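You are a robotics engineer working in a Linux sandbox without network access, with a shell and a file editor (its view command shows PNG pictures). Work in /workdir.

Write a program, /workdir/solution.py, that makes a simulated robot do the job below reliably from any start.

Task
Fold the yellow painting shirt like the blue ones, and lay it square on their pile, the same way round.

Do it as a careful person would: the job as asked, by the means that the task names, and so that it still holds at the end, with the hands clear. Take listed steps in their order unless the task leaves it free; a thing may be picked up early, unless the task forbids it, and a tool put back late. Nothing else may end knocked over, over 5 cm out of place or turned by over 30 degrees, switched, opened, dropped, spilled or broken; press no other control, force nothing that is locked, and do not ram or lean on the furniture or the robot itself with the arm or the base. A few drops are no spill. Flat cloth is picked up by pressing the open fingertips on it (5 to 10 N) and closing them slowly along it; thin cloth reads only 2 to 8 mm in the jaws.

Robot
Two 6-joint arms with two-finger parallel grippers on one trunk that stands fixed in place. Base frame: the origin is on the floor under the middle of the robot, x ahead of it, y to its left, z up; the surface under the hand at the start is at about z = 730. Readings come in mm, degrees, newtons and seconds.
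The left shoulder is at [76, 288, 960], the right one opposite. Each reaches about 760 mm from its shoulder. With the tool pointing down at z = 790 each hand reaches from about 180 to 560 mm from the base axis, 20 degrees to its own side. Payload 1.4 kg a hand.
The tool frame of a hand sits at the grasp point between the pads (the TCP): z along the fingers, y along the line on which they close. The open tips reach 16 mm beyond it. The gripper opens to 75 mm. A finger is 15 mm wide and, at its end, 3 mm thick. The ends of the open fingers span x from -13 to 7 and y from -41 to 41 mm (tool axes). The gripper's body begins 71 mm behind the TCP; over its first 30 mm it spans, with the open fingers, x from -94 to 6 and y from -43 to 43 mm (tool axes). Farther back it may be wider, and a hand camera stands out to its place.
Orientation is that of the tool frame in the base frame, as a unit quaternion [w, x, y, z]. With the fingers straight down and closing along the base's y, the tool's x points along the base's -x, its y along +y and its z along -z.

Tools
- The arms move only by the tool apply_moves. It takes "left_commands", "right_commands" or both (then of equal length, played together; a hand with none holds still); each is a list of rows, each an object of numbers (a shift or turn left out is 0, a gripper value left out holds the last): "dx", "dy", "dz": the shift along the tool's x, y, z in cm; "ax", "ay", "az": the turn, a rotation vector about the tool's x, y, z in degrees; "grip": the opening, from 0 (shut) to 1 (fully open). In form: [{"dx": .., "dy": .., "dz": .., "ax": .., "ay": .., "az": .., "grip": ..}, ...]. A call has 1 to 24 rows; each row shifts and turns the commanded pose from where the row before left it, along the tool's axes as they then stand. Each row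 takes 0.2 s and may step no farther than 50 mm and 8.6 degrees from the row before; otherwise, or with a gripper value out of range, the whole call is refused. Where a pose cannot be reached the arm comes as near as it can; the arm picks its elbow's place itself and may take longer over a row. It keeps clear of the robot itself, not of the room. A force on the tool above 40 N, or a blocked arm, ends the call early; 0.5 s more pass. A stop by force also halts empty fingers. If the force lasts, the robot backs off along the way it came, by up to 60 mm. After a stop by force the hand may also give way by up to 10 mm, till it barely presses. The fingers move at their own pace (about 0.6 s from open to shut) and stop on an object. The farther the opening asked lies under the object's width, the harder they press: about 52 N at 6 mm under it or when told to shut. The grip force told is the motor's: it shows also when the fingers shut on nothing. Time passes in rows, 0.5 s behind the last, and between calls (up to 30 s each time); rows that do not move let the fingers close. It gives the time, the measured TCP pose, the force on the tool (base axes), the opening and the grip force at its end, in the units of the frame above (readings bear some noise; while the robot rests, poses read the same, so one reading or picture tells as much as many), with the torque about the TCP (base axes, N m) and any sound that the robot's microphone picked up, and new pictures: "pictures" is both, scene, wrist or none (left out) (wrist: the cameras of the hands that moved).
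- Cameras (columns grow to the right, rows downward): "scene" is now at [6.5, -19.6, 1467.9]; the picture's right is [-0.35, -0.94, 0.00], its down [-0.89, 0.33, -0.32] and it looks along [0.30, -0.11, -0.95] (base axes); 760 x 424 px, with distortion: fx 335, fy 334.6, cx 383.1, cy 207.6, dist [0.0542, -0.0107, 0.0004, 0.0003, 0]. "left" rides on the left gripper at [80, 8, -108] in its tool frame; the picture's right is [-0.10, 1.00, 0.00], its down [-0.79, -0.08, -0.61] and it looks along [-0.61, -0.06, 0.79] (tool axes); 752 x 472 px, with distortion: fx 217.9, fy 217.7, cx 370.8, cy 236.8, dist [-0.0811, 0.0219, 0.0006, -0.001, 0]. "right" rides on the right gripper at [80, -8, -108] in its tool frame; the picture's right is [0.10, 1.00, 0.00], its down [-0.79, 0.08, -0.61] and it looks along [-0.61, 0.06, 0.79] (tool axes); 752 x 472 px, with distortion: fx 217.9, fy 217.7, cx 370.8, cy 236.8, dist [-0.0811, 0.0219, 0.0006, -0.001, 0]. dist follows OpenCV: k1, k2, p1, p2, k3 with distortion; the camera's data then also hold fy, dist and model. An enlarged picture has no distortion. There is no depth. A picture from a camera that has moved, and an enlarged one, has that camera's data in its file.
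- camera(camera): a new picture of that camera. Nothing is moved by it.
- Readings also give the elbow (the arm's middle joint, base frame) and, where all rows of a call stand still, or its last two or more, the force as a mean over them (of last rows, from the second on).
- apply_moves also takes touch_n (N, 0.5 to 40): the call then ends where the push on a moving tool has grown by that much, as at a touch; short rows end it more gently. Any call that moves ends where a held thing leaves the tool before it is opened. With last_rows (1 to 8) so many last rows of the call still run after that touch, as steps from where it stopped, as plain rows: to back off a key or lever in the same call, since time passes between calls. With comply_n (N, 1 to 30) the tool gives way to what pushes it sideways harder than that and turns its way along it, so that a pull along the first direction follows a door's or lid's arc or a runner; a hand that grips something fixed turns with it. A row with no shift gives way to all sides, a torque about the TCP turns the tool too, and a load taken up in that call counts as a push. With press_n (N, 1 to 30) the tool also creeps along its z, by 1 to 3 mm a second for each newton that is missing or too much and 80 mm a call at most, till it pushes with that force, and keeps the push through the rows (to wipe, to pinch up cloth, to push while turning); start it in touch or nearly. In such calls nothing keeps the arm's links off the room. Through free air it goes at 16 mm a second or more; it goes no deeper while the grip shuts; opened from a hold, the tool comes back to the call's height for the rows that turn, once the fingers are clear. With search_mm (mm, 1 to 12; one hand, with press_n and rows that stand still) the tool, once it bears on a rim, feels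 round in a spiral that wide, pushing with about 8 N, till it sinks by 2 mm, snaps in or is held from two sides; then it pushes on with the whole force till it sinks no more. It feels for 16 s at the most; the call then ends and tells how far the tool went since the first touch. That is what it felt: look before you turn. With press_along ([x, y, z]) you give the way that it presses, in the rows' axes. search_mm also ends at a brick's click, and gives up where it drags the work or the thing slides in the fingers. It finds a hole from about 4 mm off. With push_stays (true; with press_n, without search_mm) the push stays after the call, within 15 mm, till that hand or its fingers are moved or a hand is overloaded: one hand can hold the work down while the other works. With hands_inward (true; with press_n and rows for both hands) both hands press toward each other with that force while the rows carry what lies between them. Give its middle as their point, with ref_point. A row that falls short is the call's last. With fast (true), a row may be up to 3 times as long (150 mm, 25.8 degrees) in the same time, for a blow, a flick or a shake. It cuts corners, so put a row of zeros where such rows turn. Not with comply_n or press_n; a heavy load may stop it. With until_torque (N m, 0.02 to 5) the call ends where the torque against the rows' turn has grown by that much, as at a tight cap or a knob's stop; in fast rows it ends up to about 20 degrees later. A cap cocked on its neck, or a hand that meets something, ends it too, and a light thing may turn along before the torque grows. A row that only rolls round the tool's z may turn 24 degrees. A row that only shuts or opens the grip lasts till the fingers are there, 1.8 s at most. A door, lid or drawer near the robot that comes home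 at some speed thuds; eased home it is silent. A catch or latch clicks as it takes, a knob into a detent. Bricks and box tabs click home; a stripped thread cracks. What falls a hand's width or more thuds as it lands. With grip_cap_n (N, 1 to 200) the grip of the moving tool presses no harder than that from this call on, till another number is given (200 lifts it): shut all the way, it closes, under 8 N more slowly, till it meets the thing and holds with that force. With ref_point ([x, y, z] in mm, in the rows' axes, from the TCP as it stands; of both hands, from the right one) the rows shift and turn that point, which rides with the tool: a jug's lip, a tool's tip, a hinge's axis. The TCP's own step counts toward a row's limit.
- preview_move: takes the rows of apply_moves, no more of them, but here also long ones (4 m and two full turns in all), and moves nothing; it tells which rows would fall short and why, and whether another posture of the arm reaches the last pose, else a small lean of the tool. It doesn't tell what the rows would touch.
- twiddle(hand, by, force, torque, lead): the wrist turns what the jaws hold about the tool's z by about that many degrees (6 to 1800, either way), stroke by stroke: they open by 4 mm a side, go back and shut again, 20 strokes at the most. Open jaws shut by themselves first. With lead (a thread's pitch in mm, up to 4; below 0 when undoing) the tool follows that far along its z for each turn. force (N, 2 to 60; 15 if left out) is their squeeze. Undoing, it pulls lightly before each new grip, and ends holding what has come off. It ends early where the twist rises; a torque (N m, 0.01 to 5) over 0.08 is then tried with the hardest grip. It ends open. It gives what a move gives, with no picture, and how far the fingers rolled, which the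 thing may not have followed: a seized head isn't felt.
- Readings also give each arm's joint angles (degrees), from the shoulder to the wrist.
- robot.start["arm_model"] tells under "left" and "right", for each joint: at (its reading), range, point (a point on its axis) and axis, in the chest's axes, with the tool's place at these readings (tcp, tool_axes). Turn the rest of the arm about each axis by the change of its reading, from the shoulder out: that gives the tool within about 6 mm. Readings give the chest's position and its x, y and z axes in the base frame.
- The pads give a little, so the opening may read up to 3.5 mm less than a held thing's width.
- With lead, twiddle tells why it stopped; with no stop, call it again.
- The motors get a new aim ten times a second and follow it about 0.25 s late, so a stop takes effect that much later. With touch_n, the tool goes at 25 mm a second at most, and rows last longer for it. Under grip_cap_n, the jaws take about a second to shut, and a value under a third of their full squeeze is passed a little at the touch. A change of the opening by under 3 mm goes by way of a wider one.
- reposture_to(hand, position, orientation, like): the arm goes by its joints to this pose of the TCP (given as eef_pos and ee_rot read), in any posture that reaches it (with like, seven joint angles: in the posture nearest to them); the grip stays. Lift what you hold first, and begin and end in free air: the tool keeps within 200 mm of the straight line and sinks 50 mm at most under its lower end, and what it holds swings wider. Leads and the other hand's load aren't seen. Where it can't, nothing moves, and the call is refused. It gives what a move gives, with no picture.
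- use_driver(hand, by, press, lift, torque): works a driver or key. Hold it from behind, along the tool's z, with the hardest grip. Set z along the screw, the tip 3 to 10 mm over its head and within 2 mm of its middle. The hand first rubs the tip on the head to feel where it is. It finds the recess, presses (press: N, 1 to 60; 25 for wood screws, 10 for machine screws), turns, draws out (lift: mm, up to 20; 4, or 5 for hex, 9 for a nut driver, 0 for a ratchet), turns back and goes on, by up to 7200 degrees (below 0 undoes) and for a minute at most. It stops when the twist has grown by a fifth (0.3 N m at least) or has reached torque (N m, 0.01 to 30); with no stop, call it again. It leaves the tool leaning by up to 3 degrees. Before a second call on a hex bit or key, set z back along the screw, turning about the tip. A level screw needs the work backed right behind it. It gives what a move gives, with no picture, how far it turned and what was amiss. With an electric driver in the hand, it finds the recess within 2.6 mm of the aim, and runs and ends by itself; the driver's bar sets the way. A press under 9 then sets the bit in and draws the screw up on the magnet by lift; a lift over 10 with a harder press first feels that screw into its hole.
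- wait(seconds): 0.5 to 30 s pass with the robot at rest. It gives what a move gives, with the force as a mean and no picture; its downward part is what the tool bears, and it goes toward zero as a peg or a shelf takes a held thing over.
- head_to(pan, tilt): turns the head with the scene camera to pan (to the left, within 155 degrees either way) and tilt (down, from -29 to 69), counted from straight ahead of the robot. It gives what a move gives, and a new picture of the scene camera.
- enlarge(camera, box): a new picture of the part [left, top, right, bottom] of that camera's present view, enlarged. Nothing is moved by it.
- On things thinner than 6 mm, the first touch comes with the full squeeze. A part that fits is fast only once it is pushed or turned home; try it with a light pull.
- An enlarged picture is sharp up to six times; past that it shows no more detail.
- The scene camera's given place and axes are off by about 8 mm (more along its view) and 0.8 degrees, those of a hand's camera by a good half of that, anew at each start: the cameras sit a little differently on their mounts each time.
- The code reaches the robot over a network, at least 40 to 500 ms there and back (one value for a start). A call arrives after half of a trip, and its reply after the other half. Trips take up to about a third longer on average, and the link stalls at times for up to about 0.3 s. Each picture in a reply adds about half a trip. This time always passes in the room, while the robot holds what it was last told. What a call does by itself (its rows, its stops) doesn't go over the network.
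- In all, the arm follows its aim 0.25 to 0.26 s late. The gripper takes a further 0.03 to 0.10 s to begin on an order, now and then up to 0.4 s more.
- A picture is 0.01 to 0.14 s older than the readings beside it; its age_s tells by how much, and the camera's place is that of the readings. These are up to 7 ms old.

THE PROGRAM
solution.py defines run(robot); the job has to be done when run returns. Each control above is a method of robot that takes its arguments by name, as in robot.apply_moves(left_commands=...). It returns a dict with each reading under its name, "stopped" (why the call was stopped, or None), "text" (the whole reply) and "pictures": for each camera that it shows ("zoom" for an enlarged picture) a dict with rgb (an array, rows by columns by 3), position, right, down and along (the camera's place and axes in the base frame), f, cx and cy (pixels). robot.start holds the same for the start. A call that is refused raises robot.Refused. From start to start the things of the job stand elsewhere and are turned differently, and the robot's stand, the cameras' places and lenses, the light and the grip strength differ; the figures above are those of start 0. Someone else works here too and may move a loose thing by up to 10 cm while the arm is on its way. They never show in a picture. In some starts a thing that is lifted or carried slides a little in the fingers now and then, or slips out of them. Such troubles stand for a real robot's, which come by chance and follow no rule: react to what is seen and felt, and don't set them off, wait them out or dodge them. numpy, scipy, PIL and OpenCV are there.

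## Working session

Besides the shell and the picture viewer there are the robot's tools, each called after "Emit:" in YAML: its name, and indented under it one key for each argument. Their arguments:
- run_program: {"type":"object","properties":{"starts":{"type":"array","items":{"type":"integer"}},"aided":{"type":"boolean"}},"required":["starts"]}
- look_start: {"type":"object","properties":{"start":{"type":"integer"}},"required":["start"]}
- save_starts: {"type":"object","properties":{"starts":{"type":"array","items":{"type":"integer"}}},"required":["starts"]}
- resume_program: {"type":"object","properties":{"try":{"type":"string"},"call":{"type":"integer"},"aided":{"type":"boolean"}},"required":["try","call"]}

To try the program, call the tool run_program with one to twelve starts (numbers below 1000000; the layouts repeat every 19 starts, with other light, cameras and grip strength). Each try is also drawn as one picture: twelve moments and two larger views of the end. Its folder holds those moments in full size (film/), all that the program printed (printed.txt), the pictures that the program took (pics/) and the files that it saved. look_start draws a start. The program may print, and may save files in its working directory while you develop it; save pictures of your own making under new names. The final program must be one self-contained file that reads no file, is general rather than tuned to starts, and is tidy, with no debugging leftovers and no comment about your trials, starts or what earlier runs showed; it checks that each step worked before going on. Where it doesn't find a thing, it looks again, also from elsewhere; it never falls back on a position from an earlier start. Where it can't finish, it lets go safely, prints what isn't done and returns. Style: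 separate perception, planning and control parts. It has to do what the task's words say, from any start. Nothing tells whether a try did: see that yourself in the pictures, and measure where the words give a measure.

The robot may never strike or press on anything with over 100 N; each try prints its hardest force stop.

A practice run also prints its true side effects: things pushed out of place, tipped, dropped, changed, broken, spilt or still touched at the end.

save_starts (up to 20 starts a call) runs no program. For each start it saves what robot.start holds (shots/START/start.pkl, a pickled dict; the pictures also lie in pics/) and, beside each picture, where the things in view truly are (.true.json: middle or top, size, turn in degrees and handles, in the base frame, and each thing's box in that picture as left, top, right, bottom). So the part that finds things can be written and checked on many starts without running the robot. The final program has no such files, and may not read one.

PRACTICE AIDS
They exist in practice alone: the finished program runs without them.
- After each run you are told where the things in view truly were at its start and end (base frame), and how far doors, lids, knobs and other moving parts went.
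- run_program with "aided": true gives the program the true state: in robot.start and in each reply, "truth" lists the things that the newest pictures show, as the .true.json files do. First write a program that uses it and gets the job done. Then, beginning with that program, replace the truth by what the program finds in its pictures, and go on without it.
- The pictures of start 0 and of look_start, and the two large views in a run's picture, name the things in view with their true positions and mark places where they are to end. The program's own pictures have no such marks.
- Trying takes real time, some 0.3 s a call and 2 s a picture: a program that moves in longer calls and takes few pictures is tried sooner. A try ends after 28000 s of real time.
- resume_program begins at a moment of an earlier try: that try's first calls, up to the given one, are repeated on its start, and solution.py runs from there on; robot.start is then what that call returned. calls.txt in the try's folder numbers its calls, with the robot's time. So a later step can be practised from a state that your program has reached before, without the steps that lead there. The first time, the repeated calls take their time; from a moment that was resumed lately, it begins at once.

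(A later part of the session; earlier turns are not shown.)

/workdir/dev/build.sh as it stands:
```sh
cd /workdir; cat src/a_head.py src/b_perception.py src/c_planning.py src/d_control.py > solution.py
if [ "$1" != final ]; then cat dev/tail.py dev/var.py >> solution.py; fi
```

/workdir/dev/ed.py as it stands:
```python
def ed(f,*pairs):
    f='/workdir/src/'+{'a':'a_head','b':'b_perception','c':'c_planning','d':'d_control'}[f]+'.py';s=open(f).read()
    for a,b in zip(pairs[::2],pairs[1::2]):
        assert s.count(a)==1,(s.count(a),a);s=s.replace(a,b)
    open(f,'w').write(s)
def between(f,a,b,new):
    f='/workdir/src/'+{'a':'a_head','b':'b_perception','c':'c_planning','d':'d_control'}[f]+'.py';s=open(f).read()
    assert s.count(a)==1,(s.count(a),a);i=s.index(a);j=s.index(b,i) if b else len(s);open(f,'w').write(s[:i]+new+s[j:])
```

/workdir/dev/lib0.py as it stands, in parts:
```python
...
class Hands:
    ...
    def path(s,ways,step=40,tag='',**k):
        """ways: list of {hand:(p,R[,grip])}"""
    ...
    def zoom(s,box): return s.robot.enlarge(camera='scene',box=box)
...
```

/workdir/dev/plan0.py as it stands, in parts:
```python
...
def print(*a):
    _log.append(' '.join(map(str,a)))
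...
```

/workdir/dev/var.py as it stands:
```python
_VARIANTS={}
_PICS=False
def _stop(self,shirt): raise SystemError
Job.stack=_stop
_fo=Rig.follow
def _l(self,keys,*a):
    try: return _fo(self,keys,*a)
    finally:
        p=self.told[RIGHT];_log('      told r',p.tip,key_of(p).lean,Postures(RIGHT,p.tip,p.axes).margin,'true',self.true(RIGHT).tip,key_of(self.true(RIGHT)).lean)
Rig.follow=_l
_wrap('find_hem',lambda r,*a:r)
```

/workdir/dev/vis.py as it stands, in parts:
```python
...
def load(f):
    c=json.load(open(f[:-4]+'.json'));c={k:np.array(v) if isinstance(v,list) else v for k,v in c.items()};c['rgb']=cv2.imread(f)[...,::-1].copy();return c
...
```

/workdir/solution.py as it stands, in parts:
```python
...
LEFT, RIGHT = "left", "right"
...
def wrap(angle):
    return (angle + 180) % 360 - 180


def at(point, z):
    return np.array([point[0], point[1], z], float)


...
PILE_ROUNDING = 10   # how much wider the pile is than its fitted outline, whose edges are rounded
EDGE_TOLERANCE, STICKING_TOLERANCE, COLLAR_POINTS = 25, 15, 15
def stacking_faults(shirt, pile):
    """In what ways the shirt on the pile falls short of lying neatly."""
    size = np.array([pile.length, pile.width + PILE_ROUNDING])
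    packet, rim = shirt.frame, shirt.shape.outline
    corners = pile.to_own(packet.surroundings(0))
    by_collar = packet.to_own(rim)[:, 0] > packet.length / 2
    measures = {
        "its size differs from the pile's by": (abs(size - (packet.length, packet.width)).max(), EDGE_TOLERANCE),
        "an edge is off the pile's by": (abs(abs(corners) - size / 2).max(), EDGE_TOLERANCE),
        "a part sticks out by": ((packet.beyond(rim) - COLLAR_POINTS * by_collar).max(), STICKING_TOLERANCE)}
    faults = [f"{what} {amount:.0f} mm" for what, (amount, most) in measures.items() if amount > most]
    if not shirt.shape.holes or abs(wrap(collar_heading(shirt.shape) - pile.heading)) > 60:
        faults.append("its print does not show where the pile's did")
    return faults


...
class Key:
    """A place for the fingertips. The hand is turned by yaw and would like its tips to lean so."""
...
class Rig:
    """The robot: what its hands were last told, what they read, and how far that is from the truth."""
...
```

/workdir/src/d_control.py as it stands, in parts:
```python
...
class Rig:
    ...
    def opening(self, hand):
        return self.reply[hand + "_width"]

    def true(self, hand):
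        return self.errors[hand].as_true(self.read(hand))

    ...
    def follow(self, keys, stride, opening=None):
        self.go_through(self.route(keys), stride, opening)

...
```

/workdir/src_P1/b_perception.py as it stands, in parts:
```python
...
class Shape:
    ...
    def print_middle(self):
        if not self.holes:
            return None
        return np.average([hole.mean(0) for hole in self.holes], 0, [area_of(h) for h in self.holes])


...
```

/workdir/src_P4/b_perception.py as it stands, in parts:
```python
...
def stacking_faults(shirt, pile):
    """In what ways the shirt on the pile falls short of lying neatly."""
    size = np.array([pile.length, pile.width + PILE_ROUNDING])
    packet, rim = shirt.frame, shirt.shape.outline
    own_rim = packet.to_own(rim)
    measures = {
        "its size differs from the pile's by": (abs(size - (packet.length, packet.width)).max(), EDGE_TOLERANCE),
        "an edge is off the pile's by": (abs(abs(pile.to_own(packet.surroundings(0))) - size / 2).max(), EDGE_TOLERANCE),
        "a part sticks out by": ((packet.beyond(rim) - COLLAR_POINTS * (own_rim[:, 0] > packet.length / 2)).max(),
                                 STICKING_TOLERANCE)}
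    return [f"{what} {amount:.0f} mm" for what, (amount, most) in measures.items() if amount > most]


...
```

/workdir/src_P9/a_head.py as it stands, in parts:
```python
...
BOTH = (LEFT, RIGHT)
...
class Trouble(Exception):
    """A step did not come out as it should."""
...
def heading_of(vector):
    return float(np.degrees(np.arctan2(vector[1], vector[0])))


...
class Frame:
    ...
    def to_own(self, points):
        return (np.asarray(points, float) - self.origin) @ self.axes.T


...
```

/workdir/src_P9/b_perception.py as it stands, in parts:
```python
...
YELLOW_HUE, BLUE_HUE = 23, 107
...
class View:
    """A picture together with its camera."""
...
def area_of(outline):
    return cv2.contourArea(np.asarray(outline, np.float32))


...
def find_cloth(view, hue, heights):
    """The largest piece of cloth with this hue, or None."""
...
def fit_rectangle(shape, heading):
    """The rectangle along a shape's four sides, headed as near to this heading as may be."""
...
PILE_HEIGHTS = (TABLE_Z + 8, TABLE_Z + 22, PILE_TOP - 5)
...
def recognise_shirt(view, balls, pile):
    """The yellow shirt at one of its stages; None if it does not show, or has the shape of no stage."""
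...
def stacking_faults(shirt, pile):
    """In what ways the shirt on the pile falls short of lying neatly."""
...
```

```bash
cd /workdir && python3 - <<'EOF'
import sys,re;sys.path.insert(0,'dev')
from ed import ed
ed('d','''    def carry(self, keys, stride):
        self.follow(keys, stride)
        if min(self.opening(hand) for hand in keys[0]) < 0.5:
            raise Trouble("the cloth slipped out of the fingers")
''','''    def check_hold(self):
        if min(map(self.opening, BOTH)) < 0.5:
            raise Trouble("the cloth slipped out of the fingers")

    def carry(self, keys, stride):
        """Take held cloth through keys. As joint friction reads as force, a stopped way is tried once more, slowly."""
        try:
            self.follow(keys, stride)
        except Trouble:
            self.check_hold()
            distances = [sum(np.linalg.norm(key[hand].tip - self.true(hand).tip) for hand in BOTH) for key in keys]
            self.follow(keys[np.argmin(distances):], stride / 3)
        self.check_hold()
''')
ed('b','''def collar_heading(shape):
    """Roughly where the collar of a folded shirt points: away from its print."""
    dots = np.average([hole.mean(0) for hole in shape.holes], 0, [area_of(hole) for hole in shape.holes])
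    return heading_of(shape.middle - dots)
''','''def print_middle(shape):
    return np.average([hole.mean(0) for hole in shape.holes], 0, [area_of(hole) for hole in shape.holes])


def collar_heading(shape):
    """Roughly where the collar of a folded shirt points: away from its print."""
    return heading_of(shape.middle - print_middle(shape))
''')
EOF
echo "_VARIANTS={}" > dev/var.py; sh dev/build.sh final; cat > dev/t32.py <<'EOF'
import sys,json,glob,numpy as np,cv2
sys.path.insert(0,'.');from solution import *
def V(p):
    j=json.load(open(p[:-3]+'json'));j['rgb']=cv2.imread(p)[...,::-1];return View(j)
for r in sys.argv[1:]:
  o=[]
  for d in sorted(glob.glob(f'runs/{r}_*')):
    Z=sorted(glob.glob(d+'/pics/*zoom.png'))
    b=find_cloth(V(Z[1]),BLUE_HUE,PILE_HEIGHTS);pile=fit_rectangle(b,collar_heading(b))
    s=recognise_shirt(V(Z[-1]),np.zeros((1,4)),pile)
    o.append('%s:%d,%d(%d,%d)%s'%(d[14:],*pile.to_own(print_middle(s.shape)),*pile.to_own(print_middle(b)),'!'*len(stacking_faults(s,pile))))
  print(*o)
EOF
python3 dev/t32.py 046 051 052
```

```text
2007:-21,-15(-40,-1) 2009:-32,-14(-44,-7) 2010:-36,-13(-45,-5) 2011:-22,-10(-43,-7) 2012:-27,-23(-44,-7) 2013:-29,-7(-47,-4) 2014:-30,-30(-39,0)! 2015:-28,-16(-45,-6) 2016:-17,-16(-38,1) 2017:-24,-10(-41,-2) 2018:-11,-15(-42,-3) 2019:-21,-19(-43,-7)
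1002:-26,-7(-45,-5) 125:-22,-17(-46,-5) 131:-22,-13(-44,-5) 138:-22,-14(-46,-4) 2014:-24,-17(-38,0) 214:-20,-11(-43,-7) 402:-19,-12(-39,0) 499:-26,-17(-46,-5) 501:-24,-9(-46,-5) 502:-23,-14(-46,-5) 504:-23,-9(-46,-5) 508:-28,-12(-47,-5)
2020:-10,-9(-43,-7) 2021:-20,4(-45,-5) 2022:-18,-28(-45,-5)! 2023:-23,-13(-43,-7) 2024:-20,-8(-46,-5) 2025:-25,-12(-44,-5) 2026:-13,-10(-37,1) 2028:-28,-19(-47,-4) 2029:-24,-14(-47,-5) 2031:-22,-17(-47,-5) 2033:-45,-37(-39,1) 2038:-18,-15(-42,-7)
```

```bash
cd /workdir && python3 - <<'EOF'
import sys,re;sys.path.insert(0,'dev')
from ed import ed
ed('b','''    size = np.array([pile.length, pile.width + PILE_ROUNDING])
''','''    if not shirt.shape.holes or abs(wrap(collar_heading(shirt.shape) - pile.heading)) > 70:
        return ["its print does not show where the pile's did"]
    size = np.array([pile.length, pile.width + PILE_ROUNDING])
''','''        "a part sticks out by"''','''        "its print is off the middle line by": (abs(pile.to_own(print_middle(shirt.shape))[1]), EDGE_TOLERANCE),
        "a part sticks out by"''','''    faults = [f"{what} {amount:.0f} mm" for what, (amount, most) in measures.items() if amount > most]
    if not shirt.shape.holes or abs(wrap(collar_heading(shirt.shape) - pile.heading)) > 60:
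        faults.append("its print does not show where the pile's did")
    return faults
''','''    return [f"{what} {amount:.0f} mm" for what, (amount, most) in measures.items() if amount > most]
''')
EOF
sh dev/build.sh final; awk 'length>120' solution.py; python3 dev/t32.py 052; python3 - <<'EOF'
# the stopped-carry path, on a stand-in robot
import sys,pickle,numpy as np
sys.path.insert(0,'/workdir');from solution import *
class R:
    start=pickle.load(open('/workdir/shots/0/start.pkl','rb'));n=0
    def apply_moves(s,**k):
        s.n+=1;print(s.n,len(k['left_commands']));return dict(s.start,left_width=3,right_width=3,text='',stopped='force' if s.n==1 else None)
rig=Rig(R());rig.carry([{LEFT:Key(at((350+d,150),850),0),RIGHT:Key(at((350+d,-150),850),0)} for d in(0,50)],26)
EOF
mkdir -p src_P10 && cp src/*.py src_P10/ && cp solution.py dev/final_054.py; python3 -c "print([(s,s%19) for s in (2027,2030,2032,2034,2035,2036,2037,2041,2052,2047,2045,2040)])"
```

```text
2020:-10,-9(-43,-7) 2021:-20,4(-45,-5) 2022:-18,-28(-45,-5)!! 2023:-23,-13(-43,-7) 2024:-20,-8(-46,-5) 2025:-25,-12(-44,-5) 2026:-13,-10(-37,1) 2028:-28,-19(-47,-4) 2029:-24,-14(-47,-5) 2031:-22,-17(-47,-5) 2033:-45,-37(-39,1)! 2038:-18,-15(-42,-7)
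1 8
2 23
[(2027, 13), (2030, 16), (2032, 18), (2034, 1), (2035, 2), (2036, 3), (2037, 4), (2041, 8), (2052, 0), (2047, 14), (2045, 12), (2040, 7)]
```

Emit:
run_program:
  starts: [2027,2030,2032,2034,2035,2036,2037,2040,2041,2045,2047,2052]

```text
start 2027: the program ran to its end; ended at 213 s after 105 calls; force stops 0; side effects: none; picture: runs/054_start2027/film.png
truly, at the start (base frame, mm): yellow painting shirt middle [414.0, 172.0, 732.0], its own corners (two of the hem, then the upper outer ends) [[190.0, 347.0, 732.0], [176.0, 15.0, 732.0], [519.0, -85.0, 733.0], [539.0, 419.0, 733.0]], the middle of its top edge [617.0, 163.0, 732.0], 100% lying open; folded painting shirt middle [308.0, -333.0, 761.0], turned -89.0 degrees; folded painting shirt middle [306.0, -330.0, 740.0], turned -91.0 degrees
truly, at the end (base frame, mm): yellow painting shirt middle [284.0, -335.0, 785.0], its own corners (two of the hem, then the upper outer ends) [[351.0, -287.0, 781.0], [354.0, -329.0, 778.0], [329.0, -279.0, 796.0], [316.0, -358.0, 780.0]], the middle of its top edge [405.0, -322.0, 773.0], 29% lying open; folded painting shirt middle [307.0, -334.0, 761.0], turned -89.0 degrees; folded painting shirt middle [306.0, -330.0, 740.0], turned -91.0 degrees
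truly, parts that move: door lever turns from 0 (shut) to 40 (open) degrees: -0 at the start, -0 to -0 on the way, -0 at the end
Done: the shirt lies folded on the pile.

start 2030: the program ran to its end; ended at 168 s after 89 calls; force stops 0; side effects: none; picture: runs/054_start2030/film.png
truly, at the start (base frame, mm): yellow painting shirt middle [502.0, 52.0, 732.0], its own corners (two of the hem, then the upper outer ends) [[302.0, 255.0, 732.0], [246.0, -73.0, 732.0], [572.0, -216.0, 732.0], [658.0, 281.0, 733.0]], the middle of its top edge [702.0, 17.0, 732.0], 100% lying open; folded painting shirt middle [408.0, -383.0, 761.0], turned -89.0 degrees; folded painting shirt middle [406.0, -380.0, 740.0], turned -91.0 degrees
truly, at the end (base frame, mm): yellow painting shirt middle [398.0, -386.0, 784.0], its own corners (two of the hem, then the upper outer ends) [[482.0, -342.0, 781.0], [477.0, -426.0, 783.0], [433.0, -327.0, 787.0], [408.0, -370.0, 776.0]], the middle of its top edge [509.0, -369.0, 773.0], 27% lying open; folded painting shirt middle [408.0, -383.0, 761.0], turned -89.0 degrees; folded painting shirt middle [406.0, -380.0, 740.0], turned -91.0 degrees
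truly, parts that move: door lever turns from 0 (shut) to 40 (open) degrees: -0 at the start, -0 to -0 on the way, -0 at the end
Done: the shirt lies folded on the pile.

start 2032: the program ran to its end; ended at 200 s after 99 calls; force stops 1, the hardest at 40 N; side effects: none; picture: runs/054_start2032/film.png
truly, at the start (base frame, mm): yellow painting shirt middle [480.0, 33.0, 732.0], its own corners (two of the hem, then the upper outer ends) [[263.0, 219.0, 732.0], [235.0, -113.0, 732.0], [573.0, -228.0, 733.0], [616.0, 275.0, 733.0]], the middle of its top edge [682.0, 16.0, 732.0], 100% lying open; folded painting shirt middle [358.0, -433.0, 761.0], turned -89.0 degrees; folded painting shirt middle [356.0, -430.0, 740.0], turned -91.0 degrees
truly, at the end (base frame, mm): yellow painting shirt middle [344.0, -428.0, 785.0], its own corners (two of the hem, then the upper outer ends) [[416.0, -404.0, 779.0], [418.0, -437.0, 787.0], [396.0, -378.0, 790.0], [343.0, -409.0, 781.0]], the middle of its top edge [463.0, -419.0, 773.0], 27% lying open; folded painting shirt middle [358.0, -433.0, 761.0], turned -89.0 degrees; folded painting shirt middle [356.0, -430.0, 740.0], turned -91.0 degrees
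truly, parts that move: door lever turns from 0 (shut) to 40 (open) degrees: -0 at the start, -0 to -0 on the way, -0 at the end
Done: the shirt lies folded on the pile.

start 2034: the program ran to its end; ended at 160 s after 81 calls; force stops 0; side effects: none; picture: runs/054_start2034/film.png
truly, at the start (base frame, mm): yellow painting shirt middle [416.0, 81.0, 732.0], its own corners (two of the hem, then the upper outer ends) [[196.0, 262.0, 732.0], [174.0, -70.0, 732.0], [514.0, -179.0, 733.0], [547.0, 325.0, 733.0]], the middle of its top edge [619.0, 67.0, 732.0], 100% lying open; folded painting shirt middle [308.0, -383.0, 761.0], turned -89.0 degrees; folded painting shirt middle [306.0, -380.0, 740.0], turned -91.0 degrees
truly, at the end (base frame, mm): yellow painting shirt middle [300.0, -378.0, 785.0], its own corners (two of the hem, then the upper outer ends) [[386.0, -363.0, 781.0], [349.0, -387.0, 778.0], [340.0, -326.0, 794.0], [333.0, -399.0, 779.0]], the middle of its top edge [409.0, -375.0, 773.0], 26% lying open; folded painting shirt middle [308.0, -383.0, 761.0], turned -89.0 degrees; folded painting shirt middle [306.0, -380.0, 740.0], turned -91.0 degrees
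Done: the shirt lies folded on the pile.

start 2035: the program ran to its end; ended at 168 s after 89 calls; force stops 0; side effects: none; picture: runs/054_start2035/film.png
truly, at the start (base frame, mm): yellow painting shirt middle [470.0, -23.0, 732.0], its own corners (two of the hem, then the upper outer ends) [[263.0, 173.0, 732.0], [218.0, -156.0, 732.0], [549.0, -289.0, 733.0], [618.0, 211.0, 733.0]], the middle of its top edge [671.0, -51.0, 732.0], 100% lying open; folded painting shirt middle [358.0, -483.0, 761.0], turned -89.0 degrees; folded painting shirt middle [356.0, -480.0, 740.0], turned -91.0 degrees
truly, at the end (base frame, mm): yellow painting shirt middle [345.0, -475.0, 784.0], its own corners (two of the hem, then the upper outer ends) [[418.0, -450.0, 781.0], [415.0, -504.0, 782.0], [397.0, -422.0, 799.0], [335.0, -447.0, 781.0]], the middle of its top edge [464.0, -482.0, 773.0], 27% lying open; door lever middle [39.0, 501.0, 1021.0], turned to -0.0 degrees (shut 0.0, open 40.0); folded painting shirt middle [357.0, -483.0, 761.0], turned -89.0 degrees; folded painting shirt middle [356.0, -480.0, 740.0], turned -91.0 degrees
truly, parts that move: door lever turns from 0 (shut) to 40 (open) degrees: -0 at the start, -0 to -0 on the way, -0 at the end
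Done: the shirt lies folded on the pile.

start 2036: the program ran to its end; ended at 179 s after 98 calls; force stops 0; side effects: none; picture: runs/054_start2036/film.png
truly, at the start (base frame, mm): yellow painting shirt middle [490.0, 10.0, 732.0], its own corners (two of the hem, then the upper outer ends) [[261.0, 180.0, 732.0], [256.0, -153.0, 732.0], [601.0, -244.0, 733.0], [608.0, 260.0, 733.0]], the middle of its top edge [693.0, 7.0, 732.0], 100% lying open; folded painting shirt middle [358.0, -483.0, 761.0], turned -89.0 degrees; folded painting shirt middle [356.0, -480.0, 740.0], turned -91.0 degrees
truly, at the end (base frame, mm): yellow painting shirt middle [353.0, -480.0, 783.0], its own corners (two of the hem, then the upper outer ends) [[426.0, -437.0, 783.0], [421.0, -528.0, 788.0], [394.0, -426.0, 795.0], [391.0, -485.0, 776.0]], the middle of its top edge [468.0, -491.0, 773.0], 28% lying open; folded painting shirt middle [355.0, -487.0, 761.0], turned -91.0 degrees; folded painting shirt middle [356.0, -480.0, 740.0], turned -92.0 degrees
truly, parts that move: door lever turns from 0 (shut) to 40 (open) degrees: -0 at the start, -0 to -0 on the way, -0 at the end
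Done: the shirt lies folded on the pile.

start 2037: the program ran to its end; ended at 170 s after 89 calls; force stops 0; side effects: none; picture: runs/054_start2037/film.png
truly, at the start (base frame, mm): yellow painting shirt middle [440.0, 7.0, 732.0], its own corners (two of the hem, then the upper outer ends) [[201.0, 162.0, 732.0], [217.0, -170.0, 732.0], [567.0, -239.0, 732.0], [542.0, 265.0, 733.0]], the middle of its top edge [643.0, 17.0, 732.0], 100% lying open; folded painting shirt middle [308.0, -483.0, 761.0], turned -89.0 degrees; folded painting shirt middle [306.0, -480.0, 740.0], turned -91.0 degrees
truly, at the end (base frame, mm): yellow painting shirt middle [301.0, -479.0, 784.0], its own corners (two of the hem, then the upper outer ends) [[372.0, -449.0, 781.0], [382.0, -499.0, 784.0], [345.0, -425.0, 790.0], [327.0, -452.0, 781.0]], the middle of its top edge [416.0, -487.0, 773.0], 28% lying open; folded painting shirt middle [307.0, -484.0, 761.0], turned -89.0 degrees; folded painting shirt middle [306.0, -480.0, 740.0], turned -91.0 degrees
truly, parts that move: door lever turns from 0 (shut) to 40 (open) degrees: -0 at the start, -0 to -0 on the way, -0 at the end
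Done: the shirt lies folded on the pile.

start 2040: the program ran to its end; ended at 170 s after 88 calls; force stops 0; side effects: none; picture: runs/054_start2040/film.png
truly, at the start (base frame, mm): yellow painting shirt middle [420.0, 84.0, 732.0], its own corners (two of the hem, then the upper outer ends) [[179.0, 237.0, 732.0], [199.0, -96.0, 732.0], [549.0, -161.0, 733.0], [520.0, 343.0, 733.0]], the middle of its top edge [623.0, 96.0, 732.0], 100% lying open; folded painting shirt middle [358.0, -383.0, 761.0], turned -89.0 degrees; folded painting shirt middle [356.0, -380.0, 740.0], turned -91.0 degrees
truly, at the end (base frame, mm): yellow painting shirt middle [341.0, -380.0, 785.0], its own corners (two of the hem, then the upper outer ends) [[421.0, -369.0, 782.0], [425.0, -387.0, 787.0], [399.0, -338.0, 794.0], [343.0, -381.0, 776.0]], the middle of its top edge [454.0, -365.0, 773.0], 27% lying open; folded painting shirt middle [358.0, -383.0, 761.0], turned -89.0 degrees; folded painting shirt middle [356.0, -380.0, 740.0], turned -91.0 degrees
truly, parts that move: door lever turns from 0 (shut) to 40 (open) degrees: -0 at the start, -0 to -0 on the way, -0 at the end
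Done: the shirt lies folded on the pile.

start 2041: the program ran to its end; ended at 191 s after 88 calls; force stops 0; side effects: none; picture: runs/054_start2041/film.png
truly, at the start (base frame, mm): yellow painting shirt middle [461.0, 57.0, 732.0], its own corners (two of the hem, then the upper outer ends) [[225.0, 217.0, 732.0], [235.0, -116.0, 732.0], [583.0, -192.0, 733.0], [568.0, 312.0, 733.0]], the middle of its top edge [664.0, 63.0, 732.0], 100% lying open; folded painting shirt middle [358.0, -383.0, 761.0], turned -89.0 degrees; folded painting shirt middle [356.0, -380.0, 740.0], turned -91.0 degrees
truly, at the end (base frame, mm): yellow painting shirt middle [341.0, -384.0, 784.0], its own corners (two of the hem, then the upper outer ends) [[408.0, -346.0, 779.0], [422.0, -397.0, 785.0], [383.0, -335.0, 799.0], [336.0, -332.0, 781.0]], the middle of its top edge [456.0, -385.0, 773.0], 28% lying open; folded painting shirt middle [354.0, -388.0, 761.0], turned -91.0 degrees; folded painting shirt middle [356.0, -381.0, 740.0], turned -92.0 degrees
truly, parts that move: door lever turns from 0 (shut) to 40 (open) degrees: -0 at the start, -0 to -0 on the way, -0 at the end
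Done: the shirt lies folded on the pile.

start 2045: the program ran to its end; ended at 171 s after 81 calls; force stops 0; side effects: none; picture: runs/054_start2045/film.png
truly, at the start (base frame, mm): yellow painting shirt middle [443.0, -54.0, 732.0], its own corners (two of the hem, then the upper outer ends) [[187.0, 71.0, 732.0], [243.0, -257.0, 732.0], [599.0, -283.0, 733.0], [513.0, 214.0, 733.0]], the middle of its top edge [643.0, -20.0, 732.0], 100% lying open; folded painting shirt middle [358.0, -483.0, 761.0], turned -89.0 degrees; folded painting shirt middle [356.0, -480.0, 740.0], turned -91.0 degrees; door lever middle [39.0, 501.0, 1021.0], turned to -0.0 degrees (shut 0.0, open 40.0)
truly, at the end (base frame, mm): yellow painting shirt middle [345.0, -478.0, 783.0], its own corners (two of the hem, then the upper outer ends) [[426.0, -454.0, 781.0], [427.0, -500.0, 783.0], [402.0, -438.0, 791.0], [356.0, -475.0, 777.0]], the middle of its top edge [461.0, -485.0, 773.0], 28% lying open; folded painting shirt middle [358.0, -483.0, 761.0], turned -89.0 degrees; folded painting shirt middle [356.0, -480.0, 740.0], turned -91.0 degrees
truly, parts that move: door lever turns from 0 (shut) to 40 (open) degrees: -0 at the start, -0 to -0 on the way, -0 at the end
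Done: the shirt lies folded on the pile.

start 2047: the program ran to its end; ended at 171 s after 97 calls; force stops 0; side effects: none; picture: runs/054_start2047/film.png
truly, at the start (base frame, mm): yellow painting shirt middle [470.0, 62.0, 732.0], its own corners (two of the hem, then the upper outer ends) [[217.0, 193.0, 732.0], [265.0, -136.0, 732.0], [620.0, -171.0, 733.0], [547.0, 328.0, 733.0]], the middle of its top edge [671.0, 91.0, 732.0], 100% lying open; folded painting shirt middle [358.0, -383.0, 761.0], turned -89.0 degrees; folded painting shirt middle [356.0, -380.0, 740.0], turned -91.0 degrees
truly, at the end (base frame, mm): yellow painting shirt middle [340.0, -379.0, 784.0], its own corners (two of the hem, then the upper outer ends) [[425.0, -347.0, 781.0], [431.0, -383.0, 788.0], [376.0, -322.0, 786.0], [363.0, -354.0, 781.0]], the middle of its top edge [449.0, -375.0, 778.0], 26% lying open; folded painting shirt middle [358.0, -383.0, 761.0], turned -89.0 degrees; folded painting shirt middle [356.0, -380.0, 740.0], turned -91.0 degrees
truly, parts that move: door lever turns from 0 (shut) to 40 (open) degrees: -0 at the start, -0 to -0 on the way, -0 at the end
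Done: the shirt lies folded on the pile.

start 2052: the program ran to its end; ended at 163 s after 82 calls; force stops 0; side effects: none; picture: runs/054_start2052/film.png
truly, at the start (base frame, mm): yellow painting shirt middle [406.0, -83.0, 732.0], its own corners (two of the hem, then the upper outer ends) [[167.0, 73.0, 732.0], [182.0, -260.0, 732.0], [532.0, -330.0, 733.0], [509.0, 174.0, 733.0]], the middle of its top edge [609.0, -74.0, 732.0], 100% lying open; folded painting shirt middle [308.0, -483.0, 761.0], turned -89.0 degrees; folded painting shirt middle [306.0, -480.0, 740.0], turned -91.0 degrees
truly, at the end (base frame, mm): yellow painting shirt middle [292.0, -478.0, 784.0], its own corners (two of the hem, then the upper outer ends) [[369.0, -456.0, 781.0], [367.0, -491.0, 779.0], [353.0, -434.0, 791.0], [281.0, -448.0, 787.0]], the middle of its top edge [415.0, -481.0, 773.0], 28% lying open; folded painting shirt middle [308.0, -483.0, 761.0], turned -89.0 degrees; folded painting shirt middle [306.0, -480.0, 740.0], turned -91.0 degrees; door lever middle [-11.0, 501.0, 1021.0], turned to -0.0 degrees (shut 0.0, open 40.0)
truly, parts that move: door lever turns from 0 (shut) to 40 (open) degrees: -0 at the start, -0 to -0 on the way, -0 at the end
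Done: the shirt lies folded on the pile.
```

```bash
cd /workdir && python3 dev/judge.py 054; python3 dev/t32.py 054
```

```text
2027 pile 213x187 shirt 213x186 full [237. 194.] turn +9 worst corner 20 out 9 collar 13
2030 pile 214x189 shirt 205x189 full [227. 199.] turn +4 worst corner 16 out 6 collar 16
2032 pile 211x185 shirt 208x177 full [224. 183.] turn +4 worst corner 12 out 4 collar 10
2034 pile 214x188 shirt 203x182 full [220. 189.] turn -2 worst corner 14 out 3 collar 12
2035 pile 213x187 shirt 212x188 full [233. 195.] turn +2 worst corner 8 out 5 collar 15
2036 pile 214x188 shirt 211x186 full [229. 195.] turn -1 worst corner 13 out 5 collar 14
2037 pile 215x189 shirt 214x186 full [233. 195.] turn +4 worst corner 16 out 5 collar 12
2040 pile 210x184 shirt 202x174 full [223. 184.] turn +6 worst corner 19 out 7 collar 16
2041 pile 212x186 shirt 205x187 full [222. 196.] turn +6 worst corner 13 out 6 collar 13
2045 pile 213x187 shirt 212x187 full [229. 196.] turn -0 worst corner 4 out 5 collar 13
2047 pile 214x188 shirt 205x182 full [224. 192.] turn +4 worst corner 11 out 6 collar 13
2052 pile 212x184 shirt 215x182 full [232. 192.] turn +2 worst corner 8 out 5 collar 11
2027:-30,-23(-43,-7) 2030:-22,-20(-43,0) 2032:-21,-7(-44,-5) 2034:-29,-8(-43,-7) 2035:-23,-14(-40,-1) 2036:-21,-12(-37,3) 2037:-20,-13(-40,-1) 2040:-31,-9(-45,-5) 2041:-24,-21(-44,-7) 2045:-29,-11(-40,-2) 2047:-32,-9(-48,-5) 2052:-28,-15(-39,0)
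```

View /workdir/pics/m.png

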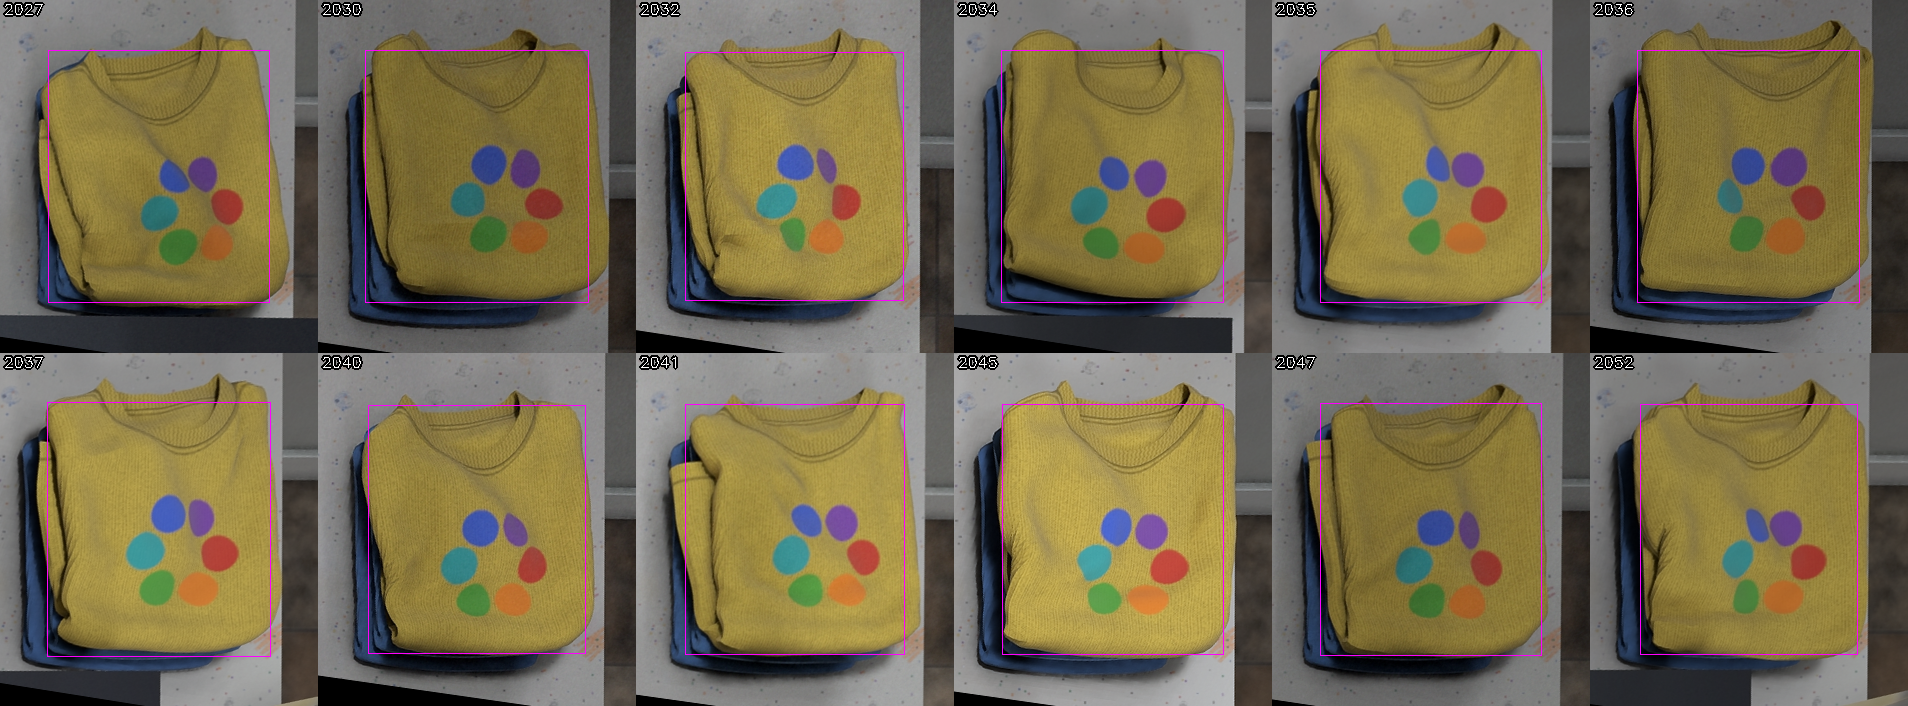

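```bash
cd /workdir && cmp solution.py dev/final_054.py && echo "identical to the version last run" && python3 -m py_compile solution.py && wc -l solution.py && grep -nE "open\(|imwrite|pickle|np\.load|np\.save|truth|TODO|debug" solution.py || echo "no file access or debugging leftovers"
```

```text
identical to the version last run
1365 solution.py
987:    """The robot: what its hands were last told, what they read, and how far that is from the truth."""
```

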